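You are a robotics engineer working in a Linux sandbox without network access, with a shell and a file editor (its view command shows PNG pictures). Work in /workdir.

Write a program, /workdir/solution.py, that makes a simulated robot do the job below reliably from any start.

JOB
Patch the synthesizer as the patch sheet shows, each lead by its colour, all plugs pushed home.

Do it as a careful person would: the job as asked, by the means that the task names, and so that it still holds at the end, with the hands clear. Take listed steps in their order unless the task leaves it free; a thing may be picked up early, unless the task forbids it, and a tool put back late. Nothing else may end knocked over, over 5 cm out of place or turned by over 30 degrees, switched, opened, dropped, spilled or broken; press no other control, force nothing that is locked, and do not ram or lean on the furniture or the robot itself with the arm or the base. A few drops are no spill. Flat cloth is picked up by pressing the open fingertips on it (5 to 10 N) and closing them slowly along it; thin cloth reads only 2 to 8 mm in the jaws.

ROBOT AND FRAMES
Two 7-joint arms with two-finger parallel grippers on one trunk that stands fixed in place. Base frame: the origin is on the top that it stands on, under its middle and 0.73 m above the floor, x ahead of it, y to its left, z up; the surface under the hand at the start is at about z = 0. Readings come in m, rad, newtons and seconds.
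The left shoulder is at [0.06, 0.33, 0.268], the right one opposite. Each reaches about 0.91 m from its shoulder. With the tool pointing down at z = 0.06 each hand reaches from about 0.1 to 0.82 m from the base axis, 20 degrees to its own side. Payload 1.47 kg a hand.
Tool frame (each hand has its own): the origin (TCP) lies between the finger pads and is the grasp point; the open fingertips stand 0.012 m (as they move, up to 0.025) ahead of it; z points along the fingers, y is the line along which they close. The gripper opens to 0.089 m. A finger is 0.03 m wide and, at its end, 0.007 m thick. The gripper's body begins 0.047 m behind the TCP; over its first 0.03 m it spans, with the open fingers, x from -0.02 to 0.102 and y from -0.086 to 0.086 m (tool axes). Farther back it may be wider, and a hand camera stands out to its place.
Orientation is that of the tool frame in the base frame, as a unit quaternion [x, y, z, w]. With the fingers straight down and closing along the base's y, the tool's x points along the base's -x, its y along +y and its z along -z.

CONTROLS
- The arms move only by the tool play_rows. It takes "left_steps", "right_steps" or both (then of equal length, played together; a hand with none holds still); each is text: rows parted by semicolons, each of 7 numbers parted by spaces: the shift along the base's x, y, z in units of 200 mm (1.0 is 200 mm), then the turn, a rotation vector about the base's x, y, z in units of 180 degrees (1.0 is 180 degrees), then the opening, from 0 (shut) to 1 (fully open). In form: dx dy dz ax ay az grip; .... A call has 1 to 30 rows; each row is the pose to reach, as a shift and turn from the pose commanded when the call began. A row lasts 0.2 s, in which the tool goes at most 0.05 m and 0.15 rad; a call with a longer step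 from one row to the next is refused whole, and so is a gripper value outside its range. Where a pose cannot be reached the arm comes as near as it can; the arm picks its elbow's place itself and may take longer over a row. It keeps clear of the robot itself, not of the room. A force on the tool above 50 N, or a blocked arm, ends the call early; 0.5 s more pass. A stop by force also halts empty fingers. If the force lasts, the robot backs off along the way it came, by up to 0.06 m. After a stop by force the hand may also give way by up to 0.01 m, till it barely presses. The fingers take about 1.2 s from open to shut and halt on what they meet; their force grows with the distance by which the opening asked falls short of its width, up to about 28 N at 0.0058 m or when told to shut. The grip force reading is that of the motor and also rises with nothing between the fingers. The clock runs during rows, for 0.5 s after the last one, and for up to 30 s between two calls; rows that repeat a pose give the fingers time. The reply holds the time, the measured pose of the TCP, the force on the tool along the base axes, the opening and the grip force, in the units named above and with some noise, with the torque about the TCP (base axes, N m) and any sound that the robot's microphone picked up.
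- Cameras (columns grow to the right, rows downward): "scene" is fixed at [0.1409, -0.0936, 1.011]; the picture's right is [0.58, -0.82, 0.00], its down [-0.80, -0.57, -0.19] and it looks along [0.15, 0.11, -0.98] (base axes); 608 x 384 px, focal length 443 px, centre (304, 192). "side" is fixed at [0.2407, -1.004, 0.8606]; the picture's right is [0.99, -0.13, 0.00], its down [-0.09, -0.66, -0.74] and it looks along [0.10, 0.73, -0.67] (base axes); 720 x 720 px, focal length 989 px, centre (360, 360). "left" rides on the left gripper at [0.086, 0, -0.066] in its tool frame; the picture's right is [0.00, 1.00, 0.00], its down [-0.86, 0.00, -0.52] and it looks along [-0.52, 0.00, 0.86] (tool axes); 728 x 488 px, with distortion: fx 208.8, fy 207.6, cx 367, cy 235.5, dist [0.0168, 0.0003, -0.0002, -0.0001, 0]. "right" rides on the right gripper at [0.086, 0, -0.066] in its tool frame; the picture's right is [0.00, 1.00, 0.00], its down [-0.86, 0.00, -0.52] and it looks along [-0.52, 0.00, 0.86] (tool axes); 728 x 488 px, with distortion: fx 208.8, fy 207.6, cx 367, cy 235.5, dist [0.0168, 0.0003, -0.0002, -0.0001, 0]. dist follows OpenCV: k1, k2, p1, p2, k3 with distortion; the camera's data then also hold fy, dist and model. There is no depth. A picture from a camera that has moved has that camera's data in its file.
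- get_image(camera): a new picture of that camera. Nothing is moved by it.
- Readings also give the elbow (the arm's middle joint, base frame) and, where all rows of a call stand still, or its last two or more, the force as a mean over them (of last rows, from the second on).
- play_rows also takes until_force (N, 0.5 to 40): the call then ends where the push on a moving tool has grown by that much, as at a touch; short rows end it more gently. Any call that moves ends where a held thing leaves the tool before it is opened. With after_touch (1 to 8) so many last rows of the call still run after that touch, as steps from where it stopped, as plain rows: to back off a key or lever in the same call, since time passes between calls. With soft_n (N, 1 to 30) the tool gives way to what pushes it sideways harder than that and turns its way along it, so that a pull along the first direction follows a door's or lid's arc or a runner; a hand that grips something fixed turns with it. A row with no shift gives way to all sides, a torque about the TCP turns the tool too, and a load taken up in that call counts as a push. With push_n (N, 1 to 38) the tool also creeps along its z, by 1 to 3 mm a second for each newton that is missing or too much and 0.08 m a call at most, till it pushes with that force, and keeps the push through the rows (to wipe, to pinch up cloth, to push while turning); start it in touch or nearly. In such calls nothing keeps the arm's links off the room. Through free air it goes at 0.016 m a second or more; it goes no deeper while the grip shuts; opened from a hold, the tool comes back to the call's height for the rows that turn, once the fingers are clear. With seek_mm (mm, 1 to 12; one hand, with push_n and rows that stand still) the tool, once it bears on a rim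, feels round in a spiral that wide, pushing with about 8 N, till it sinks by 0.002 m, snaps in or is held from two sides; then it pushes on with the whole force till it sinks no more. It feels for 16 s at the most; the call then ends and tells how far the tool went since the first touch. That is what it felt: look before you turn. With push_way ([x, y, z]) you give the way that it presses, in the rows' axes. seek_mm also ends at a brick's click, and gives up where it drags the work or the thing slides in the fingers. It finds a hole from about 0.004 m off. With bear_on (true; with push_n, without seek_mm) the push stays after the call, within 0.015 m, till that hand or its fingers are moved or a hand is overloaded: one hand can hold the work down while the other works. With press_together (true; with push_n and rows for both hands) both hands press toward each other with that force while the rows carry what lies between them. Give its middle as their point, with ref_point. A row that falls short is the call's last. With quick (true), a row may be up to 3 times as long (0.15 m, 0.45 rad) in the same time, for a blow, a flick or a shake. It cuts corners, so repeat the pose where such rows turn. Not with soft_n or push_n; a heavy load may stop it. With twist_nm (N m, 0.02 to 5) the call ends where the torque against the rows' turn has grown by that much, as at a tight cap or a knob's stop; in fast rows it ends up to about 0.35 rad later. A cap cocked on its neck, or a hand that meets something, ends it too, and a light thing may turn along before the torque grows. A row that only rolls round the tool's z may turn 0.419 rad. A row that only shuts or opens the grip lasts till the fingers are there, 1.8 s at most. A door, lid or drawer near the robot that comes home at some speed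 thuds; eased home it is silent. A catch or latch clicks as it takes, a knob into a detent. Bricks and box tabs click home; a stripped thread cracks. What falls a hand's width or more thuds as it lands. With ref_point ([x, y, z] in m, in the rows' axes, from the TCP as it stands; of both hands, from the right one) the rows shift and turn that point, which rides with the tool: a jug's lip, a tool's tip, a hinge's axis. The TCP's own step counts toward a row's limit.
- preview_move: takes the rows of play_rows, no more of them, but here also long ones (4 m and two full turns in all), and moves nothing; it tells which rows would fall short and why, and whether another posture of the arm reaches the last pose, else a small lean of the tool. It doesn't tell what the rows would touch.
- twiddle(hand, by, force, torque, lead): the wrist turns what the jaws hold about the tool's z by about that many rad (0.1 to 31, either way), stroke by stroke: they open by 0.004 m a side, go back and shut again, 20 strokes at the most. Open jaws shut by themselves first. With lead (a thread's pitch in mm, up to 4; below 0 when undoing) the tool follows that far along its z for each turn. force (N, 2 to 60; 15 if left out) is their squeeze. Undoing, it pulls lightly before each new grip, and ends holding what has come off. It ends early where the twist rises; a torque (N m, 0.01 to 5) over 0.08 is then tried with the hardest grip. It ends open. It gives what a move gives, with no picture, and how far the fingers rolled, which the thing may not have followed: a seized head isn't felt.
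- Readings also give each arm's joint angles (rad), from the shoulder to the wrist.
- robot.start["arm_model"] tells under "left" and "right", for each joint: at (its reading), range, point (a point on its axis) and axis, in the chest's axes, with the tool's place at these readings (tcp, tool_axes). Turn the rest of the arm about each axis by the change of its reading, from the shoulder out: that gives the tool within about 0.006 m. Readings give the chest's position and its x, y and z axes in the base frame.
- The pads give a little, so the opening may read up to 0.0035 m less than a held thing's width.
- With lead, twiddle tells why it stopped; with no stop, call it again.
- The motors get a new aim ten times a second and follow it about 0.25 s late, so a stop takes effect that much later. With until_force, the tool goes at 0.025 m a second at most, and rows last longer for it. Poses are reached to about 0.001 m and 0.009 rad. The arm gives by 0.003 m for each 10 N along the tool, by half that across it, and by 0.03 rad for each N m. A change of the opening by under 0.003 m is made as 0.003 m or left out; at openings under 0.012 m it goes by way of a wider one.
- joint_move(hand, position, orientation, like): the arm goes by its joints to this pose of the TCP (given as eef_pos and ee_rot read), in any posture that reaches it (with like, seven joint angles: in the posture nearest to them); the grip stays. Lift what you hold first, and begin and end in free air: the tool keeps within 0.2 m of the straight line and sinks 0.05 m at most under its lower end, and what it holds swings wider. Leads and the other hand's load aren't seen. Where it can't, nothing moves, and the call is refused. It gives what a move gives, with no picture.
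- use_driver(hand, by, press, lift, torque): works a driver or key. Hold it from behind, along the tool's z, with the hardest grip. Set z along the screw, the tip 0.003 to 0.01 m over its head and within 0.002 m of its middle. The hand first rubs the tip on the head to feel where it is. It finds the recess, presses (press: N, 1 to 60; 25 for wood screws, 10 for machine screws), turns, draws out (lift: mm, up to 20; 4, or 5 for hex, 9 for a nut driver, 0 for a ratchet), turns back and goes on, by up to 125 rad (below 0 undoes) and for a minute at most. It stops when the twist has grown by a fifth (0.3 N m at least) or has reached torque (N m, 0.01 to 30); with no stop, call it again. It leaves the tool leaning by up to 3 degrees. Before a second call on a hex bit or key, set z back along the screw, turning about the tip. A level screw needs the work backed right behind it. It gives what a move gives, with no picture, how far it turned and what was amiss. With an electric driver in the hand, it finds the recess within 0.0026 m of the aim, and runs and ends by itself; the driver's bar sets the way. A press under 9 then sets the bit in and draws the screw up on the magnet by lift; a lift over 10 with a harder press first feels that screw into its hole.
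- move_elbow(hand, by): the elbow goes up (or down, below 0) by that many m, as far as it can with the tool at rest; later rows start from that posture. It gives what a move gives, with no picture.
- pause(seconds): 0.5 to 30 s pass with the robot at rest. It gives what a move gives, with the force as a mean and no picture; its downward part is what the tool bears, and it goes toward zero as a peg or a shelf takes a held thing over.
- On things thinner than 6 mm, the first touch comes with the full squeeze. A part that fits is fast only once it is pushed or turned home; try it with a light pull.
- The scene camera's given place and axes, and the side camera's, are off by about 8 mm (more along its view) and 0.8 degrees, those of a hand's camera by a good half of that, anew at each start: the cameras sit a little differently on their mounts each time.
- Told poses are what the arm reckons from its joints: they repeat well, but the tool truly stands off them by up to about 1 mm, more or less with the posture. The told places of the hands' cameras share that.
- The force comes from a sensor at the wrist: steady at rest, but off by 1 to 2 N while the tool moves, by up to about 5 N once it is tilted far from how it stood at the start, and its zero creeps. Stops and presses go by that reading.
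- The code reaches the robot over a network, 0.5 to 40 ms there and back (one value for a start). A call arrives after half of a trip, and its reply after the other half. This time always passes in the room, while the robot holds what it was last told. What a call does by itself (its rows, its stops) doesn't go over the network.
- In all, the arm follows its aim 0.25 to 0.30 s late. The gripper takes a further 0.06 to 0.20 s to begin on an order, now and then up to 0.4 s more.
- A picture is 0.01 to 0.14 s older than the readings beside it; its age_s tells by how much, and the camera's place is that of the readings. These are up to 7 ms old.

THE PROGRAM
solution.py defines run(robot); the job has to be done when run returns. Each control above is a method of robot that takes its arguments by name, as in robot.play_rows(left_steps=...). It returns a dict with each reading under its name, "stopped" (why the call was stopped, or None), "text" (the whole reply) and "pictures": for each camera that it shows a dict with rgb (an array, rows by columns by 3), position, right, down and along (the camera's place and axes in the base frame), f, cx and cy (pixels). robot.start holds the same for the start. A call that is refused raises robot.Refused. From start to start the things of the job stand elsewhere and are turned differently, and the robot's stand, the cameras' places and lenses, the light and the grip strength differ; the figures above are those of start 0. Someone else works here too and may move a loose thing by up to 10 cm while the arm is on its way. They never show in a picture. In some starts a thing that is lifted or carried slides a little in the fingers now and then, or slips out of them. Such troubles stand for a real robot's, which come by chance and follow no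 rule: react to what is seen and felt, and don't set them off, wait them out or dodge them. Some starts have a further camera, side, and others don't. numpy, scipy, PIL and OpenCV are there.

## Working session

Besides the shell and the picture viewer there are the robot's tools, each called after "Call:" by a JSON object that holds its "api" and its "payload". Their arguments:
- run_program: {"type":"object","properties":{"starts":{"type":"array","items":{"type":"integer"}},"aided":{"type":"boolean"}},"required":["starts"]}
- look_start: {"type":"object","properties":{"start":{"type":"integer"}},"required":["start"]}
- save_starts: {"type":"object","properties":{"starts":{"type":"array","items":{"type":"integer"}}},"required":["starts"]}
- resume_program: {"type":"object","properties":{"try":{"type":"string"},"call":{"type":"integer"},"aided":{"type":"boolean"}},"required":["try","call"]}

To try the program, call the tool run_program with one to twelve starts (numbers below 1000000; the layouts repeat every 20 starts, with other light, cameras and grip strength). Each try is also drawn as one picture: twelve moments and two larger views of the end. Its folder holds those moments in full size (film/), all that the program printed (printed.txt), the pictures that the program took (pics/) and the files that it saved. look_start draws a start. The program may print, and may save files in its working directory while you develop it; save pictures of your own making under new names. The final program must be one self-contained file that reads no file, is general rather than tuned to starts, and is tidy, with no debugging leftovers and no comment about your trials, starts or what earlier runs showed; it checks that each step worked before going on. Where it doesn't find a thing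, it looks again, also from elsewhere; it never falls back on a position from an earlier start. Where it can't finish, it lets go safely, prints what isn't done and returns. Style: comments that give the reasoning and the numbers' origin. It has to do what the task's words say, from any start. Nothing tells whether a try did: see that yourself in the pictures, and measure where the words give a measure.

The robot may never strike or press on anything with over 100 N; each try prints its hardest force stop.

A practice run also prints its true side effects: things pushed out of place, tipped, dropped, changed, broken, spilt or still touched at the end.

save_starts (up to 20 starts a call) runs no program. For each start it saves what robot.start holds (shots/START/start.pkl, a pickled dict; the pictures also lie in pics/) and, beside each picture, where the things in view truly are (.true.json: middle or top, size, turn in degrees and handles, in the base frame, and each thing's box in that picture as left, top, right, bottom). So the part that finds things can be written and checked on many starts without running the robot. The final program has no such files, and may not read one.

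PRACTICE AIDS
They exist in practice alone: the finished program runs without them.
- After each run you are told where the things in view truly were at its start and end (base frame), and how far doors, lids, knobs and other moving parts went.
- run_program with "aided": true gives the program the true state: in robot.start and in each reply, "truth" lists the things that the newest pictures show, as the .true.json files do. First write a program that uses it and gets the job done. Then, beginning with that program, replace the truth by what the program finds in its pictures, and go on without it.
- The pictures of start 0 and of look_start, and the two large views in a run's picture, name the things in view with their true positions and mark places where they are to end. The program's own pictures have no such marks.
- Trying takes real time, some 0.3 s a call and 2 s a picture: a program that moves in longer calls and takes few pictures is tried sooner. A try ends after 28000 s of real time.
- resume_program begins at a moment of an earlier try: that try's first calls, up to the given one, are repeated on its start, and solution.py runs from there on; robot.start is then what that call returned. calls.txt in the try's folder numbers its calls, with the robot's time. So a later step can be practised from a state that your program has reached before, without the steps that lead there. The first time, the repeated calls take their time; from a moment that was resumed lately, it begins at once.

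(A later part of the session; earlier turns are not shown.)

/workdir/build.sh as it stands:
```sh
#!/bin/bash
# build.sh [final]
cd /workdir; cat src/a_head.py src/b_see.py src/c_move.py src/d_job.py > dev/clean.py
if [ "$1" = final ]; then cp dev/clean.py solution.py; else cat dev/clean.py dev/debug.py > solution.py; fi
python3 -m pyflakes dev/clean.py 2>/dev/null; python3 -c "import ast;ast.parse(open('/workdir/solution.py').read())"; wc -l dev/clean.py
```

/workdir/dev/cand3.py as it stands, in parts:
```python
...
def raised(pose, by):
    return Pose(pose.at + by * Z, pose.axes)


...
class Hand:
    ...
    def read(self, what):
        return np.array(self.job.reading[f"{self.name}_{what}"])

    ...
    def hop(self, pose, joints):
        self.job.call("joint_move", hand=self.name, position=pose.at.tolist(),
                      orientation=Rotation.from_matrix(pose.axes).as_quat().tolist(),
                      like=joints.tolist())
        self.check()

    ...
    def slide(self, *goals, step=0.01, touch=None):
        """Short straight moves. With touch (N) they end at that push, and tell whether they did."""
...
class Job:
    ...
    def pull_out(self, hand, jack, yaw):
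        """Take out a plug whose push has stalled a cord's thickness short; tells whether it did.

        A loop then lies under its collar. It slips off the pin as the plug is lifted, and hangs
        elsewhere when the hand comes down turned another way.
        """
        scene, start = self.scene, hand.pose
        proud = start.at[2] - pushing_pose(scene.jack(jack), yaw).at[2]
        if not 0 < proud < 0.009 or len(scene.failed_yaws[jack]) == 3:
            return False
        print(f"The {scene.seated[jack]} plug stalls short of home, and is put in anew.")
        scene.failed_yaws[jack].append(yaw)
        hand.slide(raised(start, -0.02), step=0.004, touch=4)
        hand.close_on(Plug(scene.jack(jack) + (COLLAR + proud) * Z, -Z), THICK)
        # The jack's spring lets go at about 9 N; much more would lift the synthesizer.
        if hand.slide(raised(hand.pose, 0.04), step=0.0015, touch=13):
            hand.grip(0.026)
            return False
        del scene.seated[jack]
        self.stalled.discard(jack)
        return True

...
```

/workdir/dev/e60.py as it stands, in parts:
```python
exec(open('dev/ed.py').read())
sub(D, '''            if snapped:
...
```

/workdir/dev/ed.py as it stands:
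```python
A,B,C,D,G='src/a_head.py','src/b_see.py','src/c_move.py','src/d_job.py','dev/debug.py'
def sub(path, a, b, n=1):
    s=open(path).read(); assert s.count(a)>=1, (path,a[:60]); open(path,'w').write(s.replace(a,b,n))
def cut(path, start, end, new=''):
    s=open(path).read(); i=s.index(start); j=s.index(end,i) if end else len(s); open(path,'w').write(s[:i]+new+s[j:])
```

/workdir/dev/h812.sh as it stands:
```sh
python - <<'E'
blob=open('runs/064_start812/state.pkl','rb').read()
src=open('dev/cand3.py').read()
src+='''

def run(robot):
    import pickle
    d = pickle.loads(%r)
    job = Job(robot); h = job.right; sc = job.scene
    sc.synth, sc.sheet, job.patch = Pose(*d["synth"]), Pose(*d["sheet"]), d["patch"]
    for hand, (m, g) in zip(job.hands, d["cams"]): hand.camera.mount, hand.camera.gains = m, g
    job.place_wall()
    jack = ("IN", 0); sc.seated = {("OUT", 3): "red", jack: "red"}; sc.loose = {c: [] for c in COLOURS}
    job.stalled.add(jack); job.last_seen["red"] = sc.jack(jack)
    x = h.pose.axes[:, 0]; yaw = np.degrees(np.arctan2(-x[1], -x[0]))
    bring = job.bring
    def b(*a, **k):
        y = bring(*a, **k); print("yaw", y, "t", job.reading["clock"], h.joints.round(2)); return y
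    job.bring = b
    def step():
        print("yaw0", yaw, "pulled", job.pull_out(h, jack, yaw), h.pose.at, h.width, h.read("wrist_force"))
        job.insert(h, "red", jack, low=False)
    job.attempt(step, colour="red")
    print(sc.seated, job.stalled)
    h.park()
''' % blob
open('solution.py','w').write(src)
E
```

Call:
{"api": "resume_program", "payload": {"try": "062_start812", "call": 230}}

```text
start 812: the program crashed; ended at 435 s after 4 calls; force stops 0; side effects: modular red is still touched; picture: runs/065_start812/film.png
truly, at the start (base frame, m): yellow synthesizer lead middle [0.414, -0.138, 0.013]; yellow synthesizer plug middle [0.274, -0.116, 0.017], turned -90.0 degrees; yellow synthesizer plug middle [0.274, -0.16, 0.017], turned -90.0 degrees; green synthesizer lead middle [0.414, 0.387, 0.013]; green synthesizer plug middle [0.274, 0.409, 0.017], turned -90.0 degrees; green synthesizer plug middle [0.274, 0.365, 0.017], turned -90.0 degrees; red synthesizer lead middle [0.414, -0.233, 0.013]; red synthesizer plug middle [0.274, -0.211, 0.017], turned -90.0 degrees; red synthesizer plug middle [0.274, -0.255, 0.017], turned -90.0 degrees; blue synthesizer lead middle [0.414, 0.292, 0.013]; blue synthesizer plug middle [0.274, 0.314, 0.017], turned -90.0 degrees; blue synthesizer plug middle [0.274, 0.27, 0.017], turned -90.0 degrees; desktop synthesizer middle [0.369, 0.077, 0.045], turned -90.0 degrees; synthesizer kit board middle [0.369, 0.077, 0.005], turned -90.0 degrees; patch sheet middle [0.645, 0.077, 0.133], turned -90.0 degrees
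truly, at the end (base frame, m): yellow synthesizer lead middle [0.414, -0.138, 0.013]; yellow synthesizer plug middle [0.274, -0.116, 0.017], turned -90.0 degrees; yellow synthesizer plug middle [0.274, -0.16, 0.017], turned -90.0 degrees; green synthesizer lead middle [0.414, 0.387, 0.013]; green synthesizer plug middle [0.274, 0.409, 0.017], turned -90.0 degrees; green synthesizer plug middle [0.274, 0.365, 0.017], turned -90.0 degrees; red synthesizer lead middle [0.305, 0.161, 0.114]; red synthesizer plug middle [0.364, 0.052, 0.076], turned -78.0 degrees; red synthesizer plug middle [0.309, 0.202, 0.082], turned 160.0 degrees; blue synthesizer lead middle [0.414, 0.292, 0.013]; blue synthesizer plug middle [0.274, 0.314, 0.017], turned -90.0 degrees; blue synthesizer plug middle [0.274, 0.27, 0.017], turned -90.0 degrees; desktop synthesizer middle [0.369, 0.077, 0.045], turned -90.0 degrees; synthesizer kit board middle [0.37, 0.077, 0.005], turned -90.0 degrees; patch sheet middle [0.645, 0.077, 0.133], turned -90.0 degrees
The red plug stalls short of home, and is put in anew.
yaw0 -150.20457573123275 pulled False [0.3002 0.1967 0.1029] 0.0255 [-0.5 -0.5  2.1]
Traceback (most recent call last):
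  File "solution.py", line 2283, in run
    job.attempt(step, colour="red")
    ~~~~~~~~~~~^^^^^^^^^^^^^^^^^^^^
  File "solution.py", line 2198, in attempt
    step(*arguments)
    ~~~~^^^^^^^^^^^^
  File "solution.py", line 2282, in step
    job.insert(h, "red", jack, low=False)
    ~~~~~~~~~~^^^^^^^^^^^^^^^^^^^^^^^^^^^
  File "solution.py", line 1991, in insert
    yaw = self.bring(hand, colour, jack, low)
  File "solution.py", line 2278, in b
    y = bring(*a, **k); print("yaw", y, "t", job.reading["clock"], h.joints.round(2)); return y
  File "solution.py", line 1955, in bring
    _, poses, yaw = plan_carry(hand, hand.pose, hand.joints, hand.held, jack, leash)
                    ~~~~~~~~~~^^^^^^^^^^^^^^^^^^^^^^^^^^^^^^^^^^^^^^^^^^^^^^^^^^^^^^
  File "solution.py", line 1458, in plan_carry
    tools = stack([upright(held, place + (COLLAR - TIP) * Z, yaw) for yaw in yaws])
                   ~~~~~~~^^^^^^^^^^^^^^^^^^^^^^^^^^^^^^^^^^^^^^^
  File "solution.py", line 1399, in upright
    tilt = np.degrees(np.arctan2(held.axis[0], held.axis[2]))
                                 ^^^^^^^^^
AttributeError: 'NoneType' object has no attribute 'axis'
```

```bash
cd /workdir; python - <<'E'
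exec(open('dev/ed.py').read())
sub(D,'''        hand.slide(raised(start, -0.02), step=0.004, touch=4)
''','''        hand.hop(raised(start, 0.003), hand.joints)  # rows would count from where the push aimed
        hand.slide(raised(start, -0.02), step=0.004, touch=4)
''',1)
E
./build.sh final; cp solution.py dev/cand3.py; bash dev/h812.sh
```

```text
2264 dev/clean.py
```

Call:
{"api": "resume_program", "payload": {"try": "062_start812", "call": 230}}

```text
start 812: the program ran to its end; ended at 516 s after 31 calls; force stops 0; side effects: none; picture: runs/066_start812/film.png
truly, at the start (base frame, m): yellow synthesizer lead middle [0.414, -0.138, 0.013]; yellow synthesizer plug middle [0.274, -0.116, 0.017], turned -90.0 degrees; yellow synthesizer plug middle [0.274, -0.16, 0.017], turned -90.0 degrees; green synthesizer lead middle [0.414, 0.387, 0.013]; green synthesizer plug middle [0.274, 0.409, 0.017], turned -90.0 degrees; green synthesizer plug middle [0.274, 0.365, 0.017], turned -90.0 degrees; red synthesizer lead middle [0.414, -0.233, 0.013]; red synthesizer plug middle [0.274, -0.211, 0.017], turned -90.0 degrees; red synthesizer plug middle [0.274, -0.255, 0.017], turned -90.0 degrees; blue synthesizer lead middle [0.414, 0.292, 0.013]; blue synthesizer plug middle [0.274, 0.314, 0.017], turned -90.0 degrees; blue synthesizer plug middle [0.274, 0.27, 0.017], turned -90.0 degrees; desktop synthesizer middle [0.369, 0.077, 0.045], turned -90.0 degrees; synthesizer kit board middle [0.369, 0.077, 0.005], turned -90.0 degrees; patch sheet middle [0.645, 0.077, 0.133], turned -90.0 degrees
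truly, at the end (base frame, m): yellow synthesizer lead middle [0.414, -0.138, 0.013]; yellow synthesizer plug middle [0.274, -0.116, 0.017], turned -90.0 degrees; yellow synthesizer plug middle [0.274, -0.16, 0.017], turned -90.0 degrees; green synthesizer lead middle [0.414, 0.387, 0.013]; green synthesizer plug middle [0.274, 0.409, 0.017], turned -90.0 degrees; green synthesizer plug middle [0.274, 0.365, 0.017], turned -90.0 degrees; red synthesizer lead middle [0.306, 0.144, 0.124]; red synthesizer plug middle [0.364, 0.052, 0.076], turned -78.0 degrees; red synthesizer plug middle [0.309, 0.202, 0.076], turned -124.0 degrees; blue synthesizer lead middle [0.414, 0.292, 0.013]; blue synthesizer plug middle [0.274, 0.314, 0.017], turned -90.0 degrees; blue synthesizer plug middle [0.273, 0.27, 0.017], turned -90.0 degrees
The red plug stalls short of home, and is put in anew.
yaw0 -150.20457573123275 pulled True [0.3085 0.2022 0.152 ] 0.0152 [-0.1  0.2 -0.5]
yaw -70 t 456.4 [ 0.94  0.46  0.23  1.66 -0.11  1.02 -0.72]
{('OUT', 3): 'red', ('IN', 0): 'red'} set()
```

```bash
cd /workdir; ./build.sh final; cmp solution.py dev/cand3.py && cp solution.py dev/final_3.py; diff dev/final_2.py solution.py; awk 'length>110' solution.py | wc -l
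```

```text
2264 dev/clean.py
665a666
>         self.failed_yaws = {jack: [] for jack in JACKS}  # the hand's, as a cord got under a collar
1463a1465,1466
>     for yaw in scene.failed_yaws[jack]:
>         costs += 4 * (np.cos(np.radians(yaws - yaw)) > 0.3)
2010,2012c2013,2016
<         if not snapped:
<             self.push_home(hand, jack, yaw)
<         self.leave(hand, colour)
---
>         if snapped or self.push_home(hand, jack, yaw) or not self.pull_out(hand, jack, yaw):
>             self.leave(hand, colour)
>         else:
>             self.insert(hand, colour, jack, low=False)
2031a2036,2058
> 
>     def pull_out(self, hand, jack, yaw):
>         """Take out a plug whose push has stalled a cord's thickness short; tells whether it did.
> 
>         A loop then lies under its collar. It slips off the pin as the plug is lifted, and hangs
>         elsewhere when the hand comes down turned another way.
>         """
>         scene, start = self.scene, hand.pose
>         proud = start.at[2] - pushing_pose(scene.jack(jack), yaw).at[2]
>         if not 0 < proud < 0.009 or len(scene.failed_yaws[jack]) == 3:
>             return False
>         print(f"The {scene.seated[jack]} plug stalls short of home, and is put in anew.")
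>         scene.failed_yaws[jack].append(yaw)
>         hand.hop(raised(start, 0.003), hand.joints)  # rows would count from where the push aimed
>         hand.slide(raised(start, -0.02), step=0.004, touch=4)
>         hand.close_on(Plug(scene.jack(jack) + (COLLAR + proud) * Z, -Z), THICK)
>         # The jack's spring lets go at about 9 N; much more would lift the synthesizer.
>         if hand.slide(raised(hand.pose, 0.04), step=0.0015, touch=13):
>             hand.grip(0.026)
>             return False
>         del scene.seated[jack]
>         self.stalled.discard(jack)
>         return True
0
```

Call:
{"api": "run_program", "payload": {"starts": [832,835,852,855,860,861,862,863,864,865,867,869]}}

```text
start 832: the program ran to its end; ended at 1744 s after 897 calls; force stops 0; side effects: none; picture: runs/067_start832/film.png
truly, at the start (base frame, m): yellow synthesizer lead middle [0.414, -0.138, 0.013]; yellow synthesizer plug middle [0.274, -0.116, 0.017], turned -90.0 degrees; yellow synthesizer plug middle [0.274, -0.16, 0.017], turned -90.0 degrees; green synthesizer lead middle [0.414, 0.387, 0.013]; green synthesizer plug middle [0.274, 0.409, 0.017], turned -90.0 degrees; green synthesizer plug middle [0.274, 0.365, 0.017], turned -90.0 degrees; red synthesizer lead middle [0.414, -0.233, 0.013]; red synthesizer plug middle [0.274, -0.211, 0.017], turned -90.0 degrees; red synthesizer plug middle [0.274, -0.255, 0.017], turned -90.0 degrees; blue synthesizer lead middle [0.414, 0.292, 0.013]; blue synthesizer plug middle [0.274, 0.314, 0.017], turned -90.0 degrees; blue synthesizer plug middle [0.274, 0.27, 0.017], turned -90.0 degrees; desktop synthesizer middle [0.369, 0.077, 0.045], turned -90.0 degrees; synthesizer kit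 board middle [0.369, 0.077, 0.005], turned -90.0 degrees; patch sheet middle [0.645, 0.077, 0.133], turned -90.0 degrees
truly, at the end (base frame, m): yellow synthesizer lead middle [0.299, 0.052, 0.171]; yellow synthesizer plug middle [0.365, 0.152, 0.076], turned 63.0 degrees; yellow synthesizer plug middle [0.31, -0.048, 0.076], turned -101.0 degrees; green synthesizer lead middle [0.395, 0.004, 0.11]; green synthesizer plug middle [0.365, -0.048, 0.076], turned 128.0 degrees; green synthesizer plug middle [0.31, 0.052, 0.076], turned 167.0 degrees; red synthesizer lead middle [0.31, 0.164, 0.115]; red synthesizer plug middle [0.365, 0.052, 0.076], turned -76.0 degrees; red synthesizer plug middle [0.31, 0.202, 0.076], turned 150.0 degrees; blue synthesizer lead middle [0.395, 0.127, 0.168]; blue synthesizer plug middle [0.365, 0.202, 0.076], turned 71.0 degrees; blue synthesizer plug middle [0.31, 0.102, 0.076], turned -32.0 degrees
A cord has tugged at the hand.
Trouble: the plug slipped out of the grip.
Laying the blue plug down: the right arm finds no way for the plug.
Trouble: the blue plug could not be drawn out.
All four leads are patched.

start 835: the program ran to its end; ended at 1560 s after 801 calls; force stops 0; side effects: none; picture: runs/067_start835/film.png
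truly, at the start (base frame, m): yellow synthesizer lead middle [0.414, -0.138, 0.013]; yellow synthesizer plug middle [0.274, -0.116, 0.017], turned -90.0 degrees; yellow synthesizer plug middle [0.274, -0.16, 0.017], turned -90.0 degrees; green synthesizer lead middle [0.414, 0.387, 0.013]; green synthesizer plug middle [0.273, 0.409, 0.017], turned -90.0 degrees; green synthesizer plug middle [0.273, 0.365, 0.017], turned -90.0 degrees; red synthesizer lead middle [0.414, -0.233, 0.013]; red synthesizer plug middle [0.274, -0.211, 0.017], turned -90.0 degrees; red synthesizer plug middle [0.274, -0.255, 0.017], turned -90.0 degrees; blue synthesizer lead middle [0.414, 0.292, 0.013]; blue synthesizer plug middle [0.273, 0.314, 0.017], turned -90.0 degrees; blue synthesizer plug middle [0.273, 0.27, 0.017], turned -90.0 degrees; desktop synthesizer middle [0.369, 0.077, 0.045], turned -90.0 degrees; synthesizer kit board middle [0.369, 0.077, 0.005], turned -90.0 degrees; patch sheet middle [0.645, 0.077, 0.133], turned -90.0 degrees
truly, at the end (base frame, m): yellow synthesizer lead middle [0.301, 0.048, 0.173]; yellow synthesizer plug middle [0.365, 0.152, 0.076], turned 65.0 degrees; yellow synthesizer plug middle [0.31, -0.048, 0.076], turned -111.0 degrees; green synthesizer lead middle [0.296, -0.011, 0.194]; green synthesizer plug middle [0.365, -0.048, 0.076], turned 56.0 degrees; green synthesizer plug middle [0.31, 0.052, 0.076], turned 160.0 degrees; red synthesizer lead middle [0.396, 0.149, 0.139]; red synthesizer plug middle [0.365, 0.053, 0.076], turned -73.0 degrees; red synthesizer plug middle [0.31, 0.203, 0.076], turned 26.0 degrees; blue synthesizer lead middle [0.4, 0.134, 0.17]; blue synthesizer plug middle [0.31, 0.102, 0.076], turned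 -86.0 degrees; blue synthesizer plug middle [0.365, 0.203, 0.076], turned 41.0 degrees
The right hand is held back on its way up.
The left hand is held back on its way up.
All four leads are patched.

start 852: the program ran to its end; ended at 1716 s after 868 calls; force stops 0; side effects: none; picture: runs/067_start852/film.png
truly, at the start (base frame, m): yellow synthesizer lead middle [0.414, -0.138, 0.013]; yellow synthesizer plug middle [0.274, -0.116, 0.017], turned -90.0 degrees; yellow synthesizer plug middle [0.274, -0.16, 0.017], turned -90.0 degrees; green synthesizer lead middle [0.414, 0.387, 0.013]; green synthesizer plug middle [0.273, 0.409, 0.017], turned -90.0 degrees; green synthesizer plug middle [0.273, 0.365, 0.017], turned -90.0 degrees; red synthesizer lead middle [0.414, -0.233, 0.013]; red synthesizer plug middle [0.274, -0.211, 0.017], turned -90.0 degrees; red synthesizer plug middle [0.274, -0.255, 0.017], turned -90.0 degrees; blue synthesizer lead middle [0.414, 0.292, 0.013]; blue synthesizer plug middle [0.273, 0.314, 0.017], turned -90.0 degrees; blue synthesizer plug middle [0.273, 0.27, 0.017], turned -90.0 degrees; desktop synthesizer middle [0.369, 0.077, 0.045], turned -90.0 degrees; synthesizer kit board middle [0.369, 0.077, 0.005], turned -90.0 degrees; patch sheet middle [0.645, 0.077, 0.133], turned -90.0 degrees
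truly, at the end (base frame, m): yellow synthesizer lead middle [0.381, 0.043, 0.14]; yellow synthesizer plug middle [0.365, 0.153, 0.076], turned -107.0 degrees; yellow synthesizer plug middle [0.31, -0.048, 0.076], turned -95.0 degrees; green synthesizer lead middle [0.286, -0.034, 0.175]; green synthesizer plug middle [0.365, -0.047, 0.076], turned 126.0 degrees; green synthesizer plug middle [0.31, 0.053, 0.076], turned 158.0 degrees; red synthesizer lead middle [0.291, 0.121, 0.106]; red synthesizer plug middle [0.365, 0.053, 0.076], turned -73.0 degrees; red synthesizer plug middle [0.31, 0.203, 0.076], turned -127.0 degrees; blue synthesizer lead middle [0.302, 0.184, 0.19]; blue synthesizer plug middle [0.365, 0.202, 0.076], turned 73.0 degrees; blue synthesizer plug middle [0.31, 0.102, 0.076], turned 132.0 degrees
The red plug stalls short of home, and is put in anew.
The right hand is held back on its way up.
The right hand is held back on its way up.
The right hand is held back on its way up.
All four leads are patched.

start 855: the program ran to its end; ended at 1597 s after 822 calls; force stops 0; side effects: none; picture: runs/067_start855/film.png
truly, at the start (base frame, m): yellow synthesizer lead middle [0.414, -0.138, 0.013]; yellow synthesizer plug middle [0.274, -0.116, 0.017], turned -90.0 degrees; yellow synthesizer plug middle [0.274, -0.16, 0.017], turned -90.0 degrees; green synthesizer lead middle [0.414, 0.387, 0.013]; green synthesizer plug middle [0.273, 0.409, 0.017], turned -90.0 degrees; green synthesizer plug middle [0.273, 0.365, 0.017], turned -90.0 degrees; red synthesizer lead middle [0.414, -0.233, 0.013]; red synthesizer plug middle [0.274, -0.211, 0.017], turned -90.0 degrees; red synthesizer plug middle [0.274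, -0.255, 0.017], turned -90.0 degrees; blue synthesizer lead middle [0.414, 0.292, 0.013]; blue synthesizer plug middle [0.273, 0.314, 0.017], turned -90.0 degrees; blue synthesizer plug middle [0.273, 0.27, 0.017], turned -90.0 degrees; desktop synthesizer middle [0.369, 0.077, 0.045], turned -90.0 degrees; synthesizer kit board middle [0.369, 0.077, 0.005], turned -90.0 degrees; patch sheet middle [0.645, 0.077, 0.133], turned -90.0 degrees
truly, at the end (base frame, m): yellow synthesizer lead middle [0.376, 0.054, 0.128]; yellow synthesizer plug middle [0.365, 0.153, 0.076], turned -107.0 degrees; yellow synthesizer plug middle [0.31, -0.048, 0.076], turned -99.0 degrees; green synthesizer lead middle [0.315, -0.001, 0.205]; green synthesizer plug middle [0.365, -0.048, 0.076], turned 51.0 degrees; green synthesizer plug middle [0.31, 0.052, 0.076], turned 162.0 degrees; red synthesizer lead middle [0.391, 0.148, 0.116]; red synthesizer plug middle [0.365, 0.052, 0.076], turned -77.0 degrees; red synthesizer plug middle [0.31, 0.202, 0.076], turned 7.0 degrees; blue synthesizer lead middle [0.329, 0.088, 0.116]; blue synthesizer plug middle [0.365, 0.202, 0.076], turned 61.0 degrees; blue synthesizer plug middle [0.31, 0.102, 0.076], turned -28.0 degrees
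All four leads are patched.

start 860: the program ran to its end; ended at 1525 s after 783 calls; force stops 0; side effects: none; picture: runs/067_start860/film.png
truly, at the start (base frame, m): yellow synthesizer lead middle [0.414, -0.238, 0.013]; yellow synthesizer plug middle [0.274, -0.216, 0.017], turned -90.0 degrees; yellow synthesizer plug middle [0.274, -0.26, 0.017], turned -90.0 degrees; green synthesizer lead middle [0.414, 0.287, 0.013]; green synthesizer plug middle [0.273, 0.309, 0.017], turned -90.0 degrees; green synthesizer plug middle [0.273, 0.265, 0.017], turned -90.0 degrees; red synthesizer lead middle [0.414, -0.333, 0.013]; red synthesizer plug middle [0.274, -0.311, 0.017], turned -90.0 degrees; red synthesizer plug middle [0.274, -0.355, 0.017], turned -90.0 degrees; blue synthesizer lead middle [0.414, 0.192, 0.013]; blue synthesizer plug middle [0.273, 0.214, 0.017], turned -90.0 degrees; blue synthesizer plug middle [0.273, 0.17, 0.017], turned -90.0 degrees; desktop synthesizer middle [0.37, -0.023, 0.045], turned -90.0 degrees; synthesizer kit board middle [0.37, -0.023, 0.005], turned -90.0 degrees; patch sheet middle [0.65, -0.045, 0.133], turned -91.0 degrees
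truly, at the end (base frame, m): yellow synthesizer lead middle [0.353, -0.027, 0.124]; yellow synthesizer plug middle [0.365, 0.052, 0.076], turned -99.0 degrees; yellow synthesizer plug middle [0.31, -0.148, 0.076], turned -122.0 degrees; green synthesizer lead middle [0.392, -0.131, 0.119]; green synthesizer plug middle [0.365, -0.148, 0.076], turned -154.0 degrees; green synthesizer plug middle [0.31, -0.048, 0.076], turned -38.0 degrees; red synthesizer lead middle [0.397, 0.042, 0.106]; red synthesizer plug middle [0.365, -0.048, 0.076], turned -92.0 degrees; red synthesizer plug middle [0.311, 0.102, 0.076], turned 14.0 degrees; blue synthesizer lead middle [0.395, 0.061, 0.103]; blue synthesizer plug middle [0.311, 0.002, 0.076], turned -95.0 degrees; blue synthesizer plug middle [0.365, 0.102, 0.076], turned 4.0 degrees
All four leads are patched.

start 861: the program ran to its end; ended at 1545 s after 777 calls; force stops 0; side effects: none; picture: runs/067_start861/film.png
truly, at the start (base frame, m): yellow synthesizer lead middle [0.414, -0.188, 0.013]; yellow synthesizer plug middle [0.274, -0.166, 0.017], turned -90.0 degrees; yellow synthesizer plug middle [0.274, -0.21, 0.017], turned -90.0 degrees; green synthesizer lead middle [0.414, 0.337, 0.013]; green synthesizer plug middle [0.274, 0.359, 0.017], turned -90.0 degrees; green synthesizer plug middle [0.274, 0.315, 0.017], turned -90.0 degrees; red synthesizer lead middle [0.414, -0.283, 0.013]; red synthesizer plug middle [0.274, -0.261, 0.017], turned -90.0 degrees; red synthesizer plug middle [0.274, -0.305, 0.017], turned -90.0 degrees; blue synthesizer lead middle [0.414, 0.242, 0.013]; blue synthesizer plug middle [0.274, 0.264, 0.017], turned -90.0 degrees; blue synthesizer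 plug middle [0.274, 0.22, 0.017], turned -90.0 degrees; desktop synthesizer middle [0.369, 0.027, 0.045], turned -90.0 degrees; synthesizer kit board middle [0.369, 0.027, 0.005], turned -90.0 degrees; patch sheet middle [0.644, 0.012, 0.133], turned -90.0 degrees
truly, at the end (base frame, m): yellow synthesizer lead middle [0.356, 0.023, 0.137]; yellow synthesizer plug middle [0.365, 0.102, 0.076], turned -100.0 degrees; yellow synthesizer plug middle [0.31, -0.098, 0.076], turned -112.0 degrees; green synthesizer lead middle [0.403, -0.038, 0.125]; green synthesizer plug middle [0.365, -0.098, 0.076], turned -148.0 degrees; green synthesizer plug middle [0.31, 0.002, 0.076], turned -37.0 degrees; red synthesizer lead middle [0.395, 0.097, 0.114]; red synthesizer plug middle [0.365, 0.002, 0.076], turned -79.0 degrees; red synthesizer plug middle [0.31, 0.152, 0.076], turned 29.0 degrees; blue synthesizer lead middle [0.401, 0.074, 0.115]; blue synthesizer plug middle [0.31, 0.052, 0.076], turned -70.0 degrees; blue synthesizer plug middle [0.365, 0.152, 0.076], turned -15.0 degrees
All four leads are patched.

start 862: the program ran to its end; ended at 1906 s after 1003 calls; force stops 0; side effects: none; picture: runs/067_start862/film.png
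truly, at the start (base frame, m): yellow synthesizer lead middle [0.414, -0.296, 0.013]; yellow synthesizer plug middle [0.273, -0.275, 0.017], turned -90.0 degrees; yellow synthesizer plug middle [0.273, -0.318, 0.017], turned -90.0 degrees; green synthesizer lead middle [0.41, 0.229, 0.013]; green synthesizer plug middle [0.269, 0.25, 0.017], turned -90.0 degrees; green synthesizer plug middle [0.27, 0.207, 0.017], turned -90.0 degrees; red synthesizer lead middle [0.415, -0.39, 0.013]; red synthesizer plug middle [0.274, -0.37, 0.017], turned -90.0 degrees; red synthesizer plug middle [0.274, -0.413, 0.017], turned -90.0 degrees; blue synthesizer lead middle [0.411, 0.135, 0.013]; blue synthesizer plug middle [0.27, 0.156, 0.017], turned -90.0 degrees; blue synthesizer plug middle [0.27, 0.111, 0.017], turned -90.0 degrees; desktop synthesizer middle [0.368, -0.081, 0.045], turned -90.0 degrees; synthesizer kit board middle [0.368, -0.081, 0.005], turned -90.0 degrees; patch sheet middle [0.649, -0.054, 0.133], turned -90.0 degrees
truly, at the end (base frame, m): yellow synthesizer lead middle [0.29, -0.106, 0.165]; yellow synthesizer plug middle [0.362, -0.006, 0.076], turned 46.0 degrees; yellow synthesizer plug middle [0.309, -0.206, 0.076], turned -152.0 degrees; green synthesizer lead middle [0.336, -0.152, 0.213]; green synthesizer plug middle [0.364, -0.206, 0.076], turned 59.0 degrees; green synthesizer plug middle [0.308, -0.106, 0.076], turned -114.0 degrees; red synthesizer lead middle [0.336, -0.052, 0.108]; red synthesizer plug middle [0.363, -0.106, 0.077], turned 104.0 degrees; red synthesizer plug middle [0.307, 0.043, 0.076], turned -91.0 degrees; blue synthesizer lead middle [0.336, -0.066, 0.116]; blue synthesizer plug middle [0.362, 0.044, 0.076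], turned -160.0 degrees; blue synthesizer plug middle [0.308, -0.056, 0.076], turned -129.0 degrees
The right hand is held back on its way up.
The right hand is held back on its way up.
The right hand is held back on its way up.
The right hand is held back on its way up.
The right hand is held back on its way up.
The right hand is held back on its way up.
The right hand is held back on its way up.
The right hand is held back on its way up.
Trouble: the right hand cannot get free of a cord.
The right hand is held back on its way up.
The right hand is held back on its way up.
The right hand is held back on its way up.
The right hand is held back on its way up.
The right hand is held back on its way up.
The right hand is held back on its way up.
The right hand is held back on its way up.
The right hand is held back on its way up.
Letting go: the right hand cannot get free of a cord.
The right hand is held back on its way up.
The left hand is held back on its way up.
All four leads are patched.

start 863: the program ran to its end; ended at 1672 s after 882 calls; force stops 0; side effects: none; picture: runs/067_start863/film.png
truly, at the start (base frame, m): yellow synthesizer lead middle [0.415, -0.182, 0.013]; yellow synthesizer plug middle [0.274, -0.159, 0.017], turned -90.0 degrees; yellow synthesizer plug middle [0.274, -0.203, 0.017], turned -90.0 degrees; green synthesizer lead middle [0.415, 0.343, 0.013]; green synthesizer plug middle [0.274, 0.366, 0.017], turned -90.0 degrees; green synthesizer plug middle [0.274, 0.322, 0.017], turned -90.0 degrees; red synthesizer lead middle [0.415, -0.276, 0.013]; red synthesizer plug middle [0.274, -0.254, 0.017], turned -90.0 degrees; red synthesizer plug middle [0.274, -0.298, 0.017], turned -90.0 degrees; blue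 synthesizer lead middle [0.415, 0.249, 0.013]; blue synthesizer plug middle [0.274, 0.271, 0.017], turned -90.0 degrees; blue synthesizer plug middle [0.274, 0.227, 0.017], turned -90.0 degrees; desktop synthesizer middle [0.37, 0.034, 0.045], turned -90.0 degrees; synthesizer kit board middle [0.37, 0.034, 0.005], turned -90.0 degrees; patch sheet middle [0.645, 0.027, 0.133], turned -90.0 degrees
truly, at the end (base frame, m): yellow synthesizer lead middle [0.368, 0.028, 0.144]; yellow synthesizer plug middle [0.366, 0.109, 0.076], turned -116.0 degrees; yellow synthesizer plug middle [0.311, -0.091, 0.076], turned -112.0 degrees; green synthesizer lead middle [0.388, -0.013, 0.175]; green synthesizer plug middle [0.311, 0.009, 0.076], turned -154.0 degrees; green synthesizer plug middle [0.366, -0.091, 0.076], turned -109.0 degrees; red synthesizer lead middle [0.389, 0.107, 0.108]; red synthesizer plug middle [0.366, 0.009, 0.076], turned -84.0 degrees; red synthesizer plug middle [0.311, 0.159, 0.076], turned 15.0 degrees; blue synthesizer lead middle [0.284, 0.15, 0.162]; blue synthesizer plug middle [0.366, 0.159, 0.076], turned 37.0 degrees; blue synthesizer plug middle [0.311, 0.059, 0.076], turned 113.0 degrees
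All four leads are patched.

start 864: the program ran to its end; ended at 1508 s after 777 calls; force stops 0; side effects: none; picture: runs/067_start864/film.png
truly, at the start (base frame, m): yellow synthesizer lead middle [0.416, -0.201, 0.013]; yellow synthesizer plug middle [0.275, -0.179, 0.017], turned -90.0 degrees; yellow synthesizer plug middle [0.276, -0.223, 0.017], turned -90.0 degrees; green synthesizer lead middle [0.414, 0.324, 0.013]; green synthesizer plug middle [0.273, 0.346, 0.017], turned -90.0 degrees; green synthesizer plug middle [0.274, 0.302, 0.017], turned -90.0 degrees; red synthesizer lead middle [0.417, -0.295, 0.013]; red synthesizer plug middle [0.276, -0.274, 0.017], turned -90.0 degrees; red synthesizer plug middle [0.276, -0.318, 0.017], turned -90.0 degrees; blue synthesizer lead middle [0.414, 0.23, 0.013]; blue synthesizer plug middle [0.274, 0.251, 0.017], turned -90.0 degrees; blue synthesizer plug middle [0.274, 0.207, 0.017], turned -90.0 degrees; desktop synthesizer middle [0.371, 0.014, 0.045], turned -90.0 degrees; synthesizer kit board middle [0.371, 0.014, 0.005], turned -90.0 degrees; patch sheet middle [0.645, 0.027, 0.133], turned -90.0 degrees
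truly, at the end (base frame, m): yellow synthesizer lead middle [0.397, -0.019, 0.133]; yellow synthesizer plug middle [0.366, 0.089, 0.076], turned -143.0 degrees; yellow synthesizer plug middle [0.312, -0.111, 0.076], turned -122.0 degrees; green synthesizer lead middle [0.401, -0.052, 0.116]; green synthesizer plug middle [0.366, -0.111, 0.076], turned -173.0 degrees; green synthesizer plug middle [0.311, -0.011, 0.076], turned -58.0 degrees; red synthesizer lead middle [0.327, 0.041, 0.131]; red synthesizer plug middle [0.366, -0.011, 0.076], turned -89.0 degrees; red synthesizer plug middle [0.311, 0.139, 0.076], turned 137.0 degrees; blue synthesizer lead middle [0.391, 0.047, 0.127]; blue synthesizer plug middle [0.311, 0.039, 0.076], turned -74.0 degrees; blue synthesizer plug middle [0.366, 0.139, 0.076], turned -13.0 degrees
All four leads are patched.

start 865: the program ran to its end; ended at 1621 s after 829 calls; force stops 0; side effects: none; picture: runs/067_start865/film.png
truly, at the start (base frame, m): yellow synthesizer lead middle [0.364, -0.188, 0.013]; yellow synthesizer plug middle [0.224, -0.166, 0.017], turned -90.0 degrees; yellow synthesizer plug middle [0.224, -0.21, 0.017], turned -90.0 degrees; green synthesizer lead middle [0.364, 0.337, 0.013]; green synthesizer plug middle [0.223, 0.359, 0.017], turned -90.0 degrees; green synthesizer plug middle [0.223, 0.315, 0.017], turned -90.0 degrees; red synthesizer lead middle [0.364, -0.283, 0.013]; red synthesizer plug middle [0.224, -0.261, 0.017], turned -90.0 degrees; red synthesizer plug middle [0.224, -0.305, 0.017], turned -90.0 degrees; blue synthesizer lead middle [0.364, 0.242, 0.013]; blue synthesizer plug middle [0.223, 0.264, 0.017], turned -90.0 degrees; blue synthesizer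 plug middle [0.223, 0.22, 0.017], turned -90.0 degrees; patch sheet middle [0.593, 0.039, 0.133], turned -90.0 degrees; desktop synthesizer middle [0.319, 0.027, 0.045], turned -90.0 degrees; synthesizer kit board middle [0.319, 0.027, 0.005], turned -90.0 degrees
truly, at the end (base frame, m): yellow synthesizer lead middle [0.341, -0.011, 0.13]; yellow synthesizer plug middle [0.315, 0.102, 0.076], turned 122.0 degrees; yellow synthesizer plug middle [0.26, -0.098, 0.076], turned -122.0 degrees; green synthesizer lead middle [0.354, -0.046, 0.118]; green synthesizer plug middle [0.315, -0.098, 0.076], turned -154.0 degrees; green synthesizer plug middle [0.26, 0.002, 0.076], turned -27.0 degrees; red synthesizer lead middle [0.346, 0.103, 0.131]; red synthesizer plug middle [0.315, 0.002, 0.076], turned -89.0 degrees; red synthesizer plug middle [0.26, 0.152, 0.076], turned 22.0 degrees; blue synthesizer lead middle [0.272, 0.115, 0.205]; blue synthesizer plug middle [0.315, 0.152, 0.076], turned 80.0 degrees; blue synthesizer plug middle [0.26, 0.052, 0.076], turned 135.0 degrees
All four leads are patched.

start 867: the program ran to its end; ended at 1528 s after 779 calls; force stops 0; side effects: none; picture: runs/067_start867/film.png
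truly, at the start (base frame, m): yellow synthesizer lead middle [0.408, -0.218, 0.013]; yellow synthesizer plug middle [0.266, -0.203, 0.017], turned -87.0 degrees; yellow synthesizer plug middle [0.269, -0.247, 0.017], turned -87.0 degrees; green synthesizer lead middle [0.382, 0.306, 0.013]; green synthesizer plug middle [0.241, 0.321, 0.017], turned -87.0 degrees; green synthesizer plug middle [0.243, 0.278, 0.017], turned -87.0 degrees; red synthesizer lead middle [0.413, -0.313, 0.013]; red synthesizer plug middle [0.271, -0.298, 0.017], turned -87.0 degrees; red synthesizer plug middle [0.273, -0.342, 0.017], turned -87.0 degrees; blue synthesizer lead middle [0.387, 0.212, 0.013]; blue synthesizer plug middle [0.245, 0.227, 0.017], turned -87.0 degrees; blue synthesizer plug middle [0.248, 0.183, 0.017], turned -87.0 degrees; desktop synthesizer middle [0.353, -0.005, 0.045], turned -87.0 degrees; patch sheet middle [0.645, -0.012, 0.133], turned -90.0 degrees; synthesizer kit board middle [0.353, -0.005, 0.005], turned -87.0 degrees
truly, at the end (base frame, m): yellow synthesizer lead middle [0.371, -0.046, 0.159]; yellow synthesizer plug middle [0.345, 0.069, 0.076], turned 98.0 degrees; yellow synthesizer plug middle [0.3, -0.133, 0.076], turned -122.0 degrees; green synthesizer lead middle [0.382, -0.062, 0.16]; green synthesizer plug middle [0.354, -0.13, 0.076], turned -135.0 degrees; green synthesizer plug middle [0.295, -0.033, 0.076], turned -37.0 degrees; red synthesizer lead middle [0.377, 0.067, 0.123]; red synthesizer plug middle [0.349, -0.03, 0.076], turned -83.0 degrees; red synthesizer plug middle [0.287, 0.117, 0.076], turned 16.0 degrees; blue synthesizer lead middle [0.384, 0.047, 0.127]; blue synthesizer plug middle [0.292, 0.017, 0.076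], turned -60.0 degrees; blue synthesizer plug middle [0.342, 0.12, 0.076], turned -8.0 degrees
All four leads are patched.

start 869: the program ran to its end; ended at 1814 s after 947 calls; force stops 0; side effects: none; picture: runs/067_start869/film.png
truly, at the start (base frame, m): yellow synthesizer lead middle [0.363, -0.208, 0.013]; yellow synthesizer plug middle [0.222, -0.189, 0.017], turned -89.0 degrees; yellow synthesizer plug middle [0.223, -0.233, 0.017], turned -89.0 degrees; green synthesizer lead middle [0.353, 0.317, 0.013]; green synthesizer plug middle [0.212, 0.336, 0.017], turned -89.0 degrees; green synthesizer plug middle [0.213, 0.292, 0.017], turned -89.0 degrees; red synthesizer lead middle [0.365, -0.303, 0.013]; red synthesizer plug middle [0.224, -0.284, 0.017], turned -89.0 degrees; red synthesizer plug middle [0.225, -0.328, 0.017], turned -89.0 degrees; blue synthesizer lead middle [0.354, 0.222, 0.013]; blue synthesizer plug middle [0.214, 0.241, 0.017], turned -89.0 degrees; blue synthesizer plug middle [0.215, 0.197, 0.017], turned -89.0 degrees; desktop synthesizer middle [0.314, 0.006, 0.045], turned -89.0 degrees; patch sheet middle [0.595, 0.027, 0.133], turned -90.0 degrees; synthesizer kit board middle [0.314, 0.006, 0.005], turned -89.0 degrees
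truly, at the end (base frame, m): yellow synthesizer lead middle [0.337, -0.032, 0.138]; yellow synthesizer plug middle [0.308, 0.081, 0.076], turned 119.0 degrees; yellow synthesizer plug middle [0.257, -0.12, 0.076], turned -132.0 degrees; green synthesizer lead middle [0.351, -0.064, 0.118]; green synthesizer plug middle [0.312, -0.119, 0.076], turned -138.0 degrees; green synthesizer plug middle [0.255, -0.02, 0.076], turned -24.0 degrees; red synthesizer lead middle [0.339, 0.08, 0.145]; red synthesizer plug middle [0.31, -0.019, 0.076], turned -76.0 degrees; red synthesizer plug middle [0.252, 0.13, 0.076], turned -2.0 degrees; blue synthesizer lead middle [0.273, 0.087, 0.207]; blue synthesizer plug middle [0.307, 0.131, 0.076], turned 66.0 degrees; blue synthesizer plug middle [0.254, 0.03, 0.076], turned 155.0 degrees
Trouble: the plug slipped out of the grip.
Trouble: the plug slipped out of the grip.
All four leads are patched.
```

```bash
cd /workdir; cmp solution.py dev/final_3.py && cmp solution.py runs/067_start862/solution.py && echo same; ls runs/067_start862/pics | grep png | sed 's/.png//' | sort -n | tr '\n' ' '; echo; ls runs/067_start862/film | tr '\n' ' '; echo; grep -n "    def rise" -A48 solution.py
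```

```text
same
000_left 000_right 000_scene 000_side 001_left 002_right 011_left 016_left 021_left 024_left 029_left 032_left 043_right 045_right 049_right 058_right 067_right 069_right 073_right 076_left 080_left 091_right 095_right 106_right 113_right 117_right 119_right 139_right 155_right 169_right 233_right 239_right 242_right 247_right 264_right 313_right 329_right 336_right 341_left 345_left 349_left 361_right 374_right 387_right 396_right 401_left 404_left 411_left 433_left 484_left 500_left 512_right 519_left 524_left 528_left 539_right 551_right 563_right 574_right 580_left 585_left 589_left 604_left 626_right 632_left 636_left 643_left 658_left 719_left 735_left 745_right 749_right 753_right 760_right 771_right 785_right 797_right 803_right 811_right 817_right 825_right 840_left 865_right 870_right 877_right 881_right 898_right 913_right 922_right 929_right 935_right 953_right 1001_right 1022_right 1030_right 1033_right 1038_left 1044_right 1051_left 1057_left 1064_right 1069_right 
00_0s.png 01_47s.png 02_93s.png 03_178s.png 04_282s.png 05_436s.png 06_647s.png 07_795s.png 08_981s.png 09_1282s.png 10_1580s.png 11_1906s.png 
1091:    def rise(self):
1092-        """Take the hand up over the cords. One that runs round a finger catches on the pad's
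1093-        upper edge, so at a tug the hand steps aside, each time another way, and tries again."""
1094-        start = self.pose
1095-        for bearing in (0, 180, 90, 270, 45, 225, 135, 315):
1096-            if self.headroom(self.pose) < 0.012:
1097-                return
1098-            poses, path = self.way_up()
1099-            if path is not None and self.scene.cord_room(to_world(self.pose, self.outline)).min() > 0:
1100-                self.follow(path)
1101-                return
1102-            if self.creep(poses, 3):
1103-                return
1104-            print(f"The {self.name} hand is held back on its way up.")
1105-            step = 0.05 * turn(Z, bearing) @ unit(start.axes[:, 0] * (1, 1, 0) + 1e-6)
1106-            self.slide(Pose(np.append((start.at + step)[:2], self.pose.at[2]), start.axes), touch=3)
1107-        raise Trouble(f"the {self.name} hand cannot get free of a cord")
1108-
1109-    def draw_back(self):
1110-        """Draw the open hand back from a pin, farther than a lead's slack would last. A cord that
1111-        runs between the fingers catches behind a pad, and comes off once that has stepped aside."""
1112-        clear = backed(self.pose, 0.025)
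1113-        for aside in (0, 0.05, -0.05, 0.1, -0.1):
1114-            start = Pose(clear.at + aside * clear.axes[:, 1], clear.axes)
1115-            ways = (through([self.pose, start, backed(start, by)]) for by in (0.12, 0.08, 0.045))
1116-            poses = next((way for way in ways if np.isfinite(self.route(way, self.joints)[1])), None)
1117-            if poses and self.creep(poses, 3, len(poses) - (aside == 0)):
1118-                return
1119-            print(f"The {self.name} hand is held back by a cord.")
1120-            self.grip(0.089)
1121-        raise Trouble(f"the {self.name} hand cannot get free of a cord")
1122-
1123-    def glide(self, goal, pivot=np.zeros(3)):
1124-        """A straight move that is too long to leave the elbow to the robot."""
1125-        path, cost = self.route(blend(self.pose, goal, pivot), self.joints)
1126-        if not np.isfinite(cost):
1127-            raise Trouble(f"the {self.name} arm has no room for a straight move")
1128-        self.follow(path, 0.002)
1129-
1130-    def creep(self, poses, touch=TUG, back=3, step=0.01):
1131-        """Go slowly through the poses, and tell whether that was done without a push or tug of
1132-        touch (N). After one, the hand goes back along its way by so many poses."""
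1133-        path, cost = self.route(poses, self.joints)
1134-        trail, before = [self.pose, *poses], self.read("wrist_force")
1135-        for first in range(0, len(poses), 4):
1136-            last = min(first + 4, len(poses))
1137-            touched = self.slide(*poses[first:last], step=step, touch=touch)
1138-            force = self.read("wrist_force")
1139-            # A pull may also build up over several calls, each of which measures anew.
```

View /workdir/runs/067_start862/film.png

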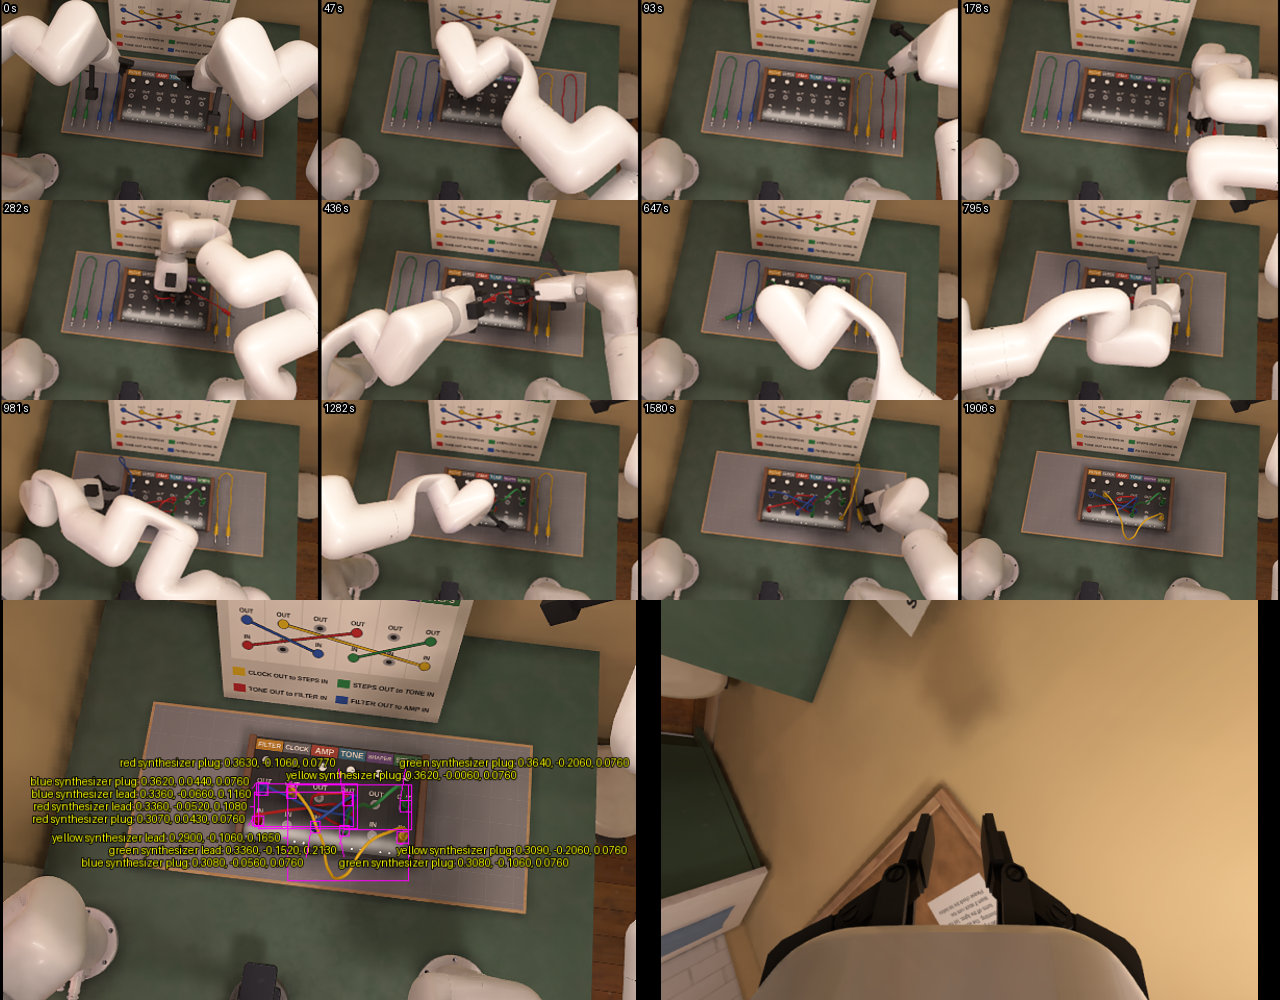

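```bash
cd /workdir && cmp solution.py dev/final_3.py && echo identical && python3 -m py_compile solution.py && echo compiles && wc -l solution.py && grep -nE "open\(|np\.load|pickle|imwrite|\.save\(|truth" solution.py | head
```

```text
identical
compiles
2264 solution.py
```

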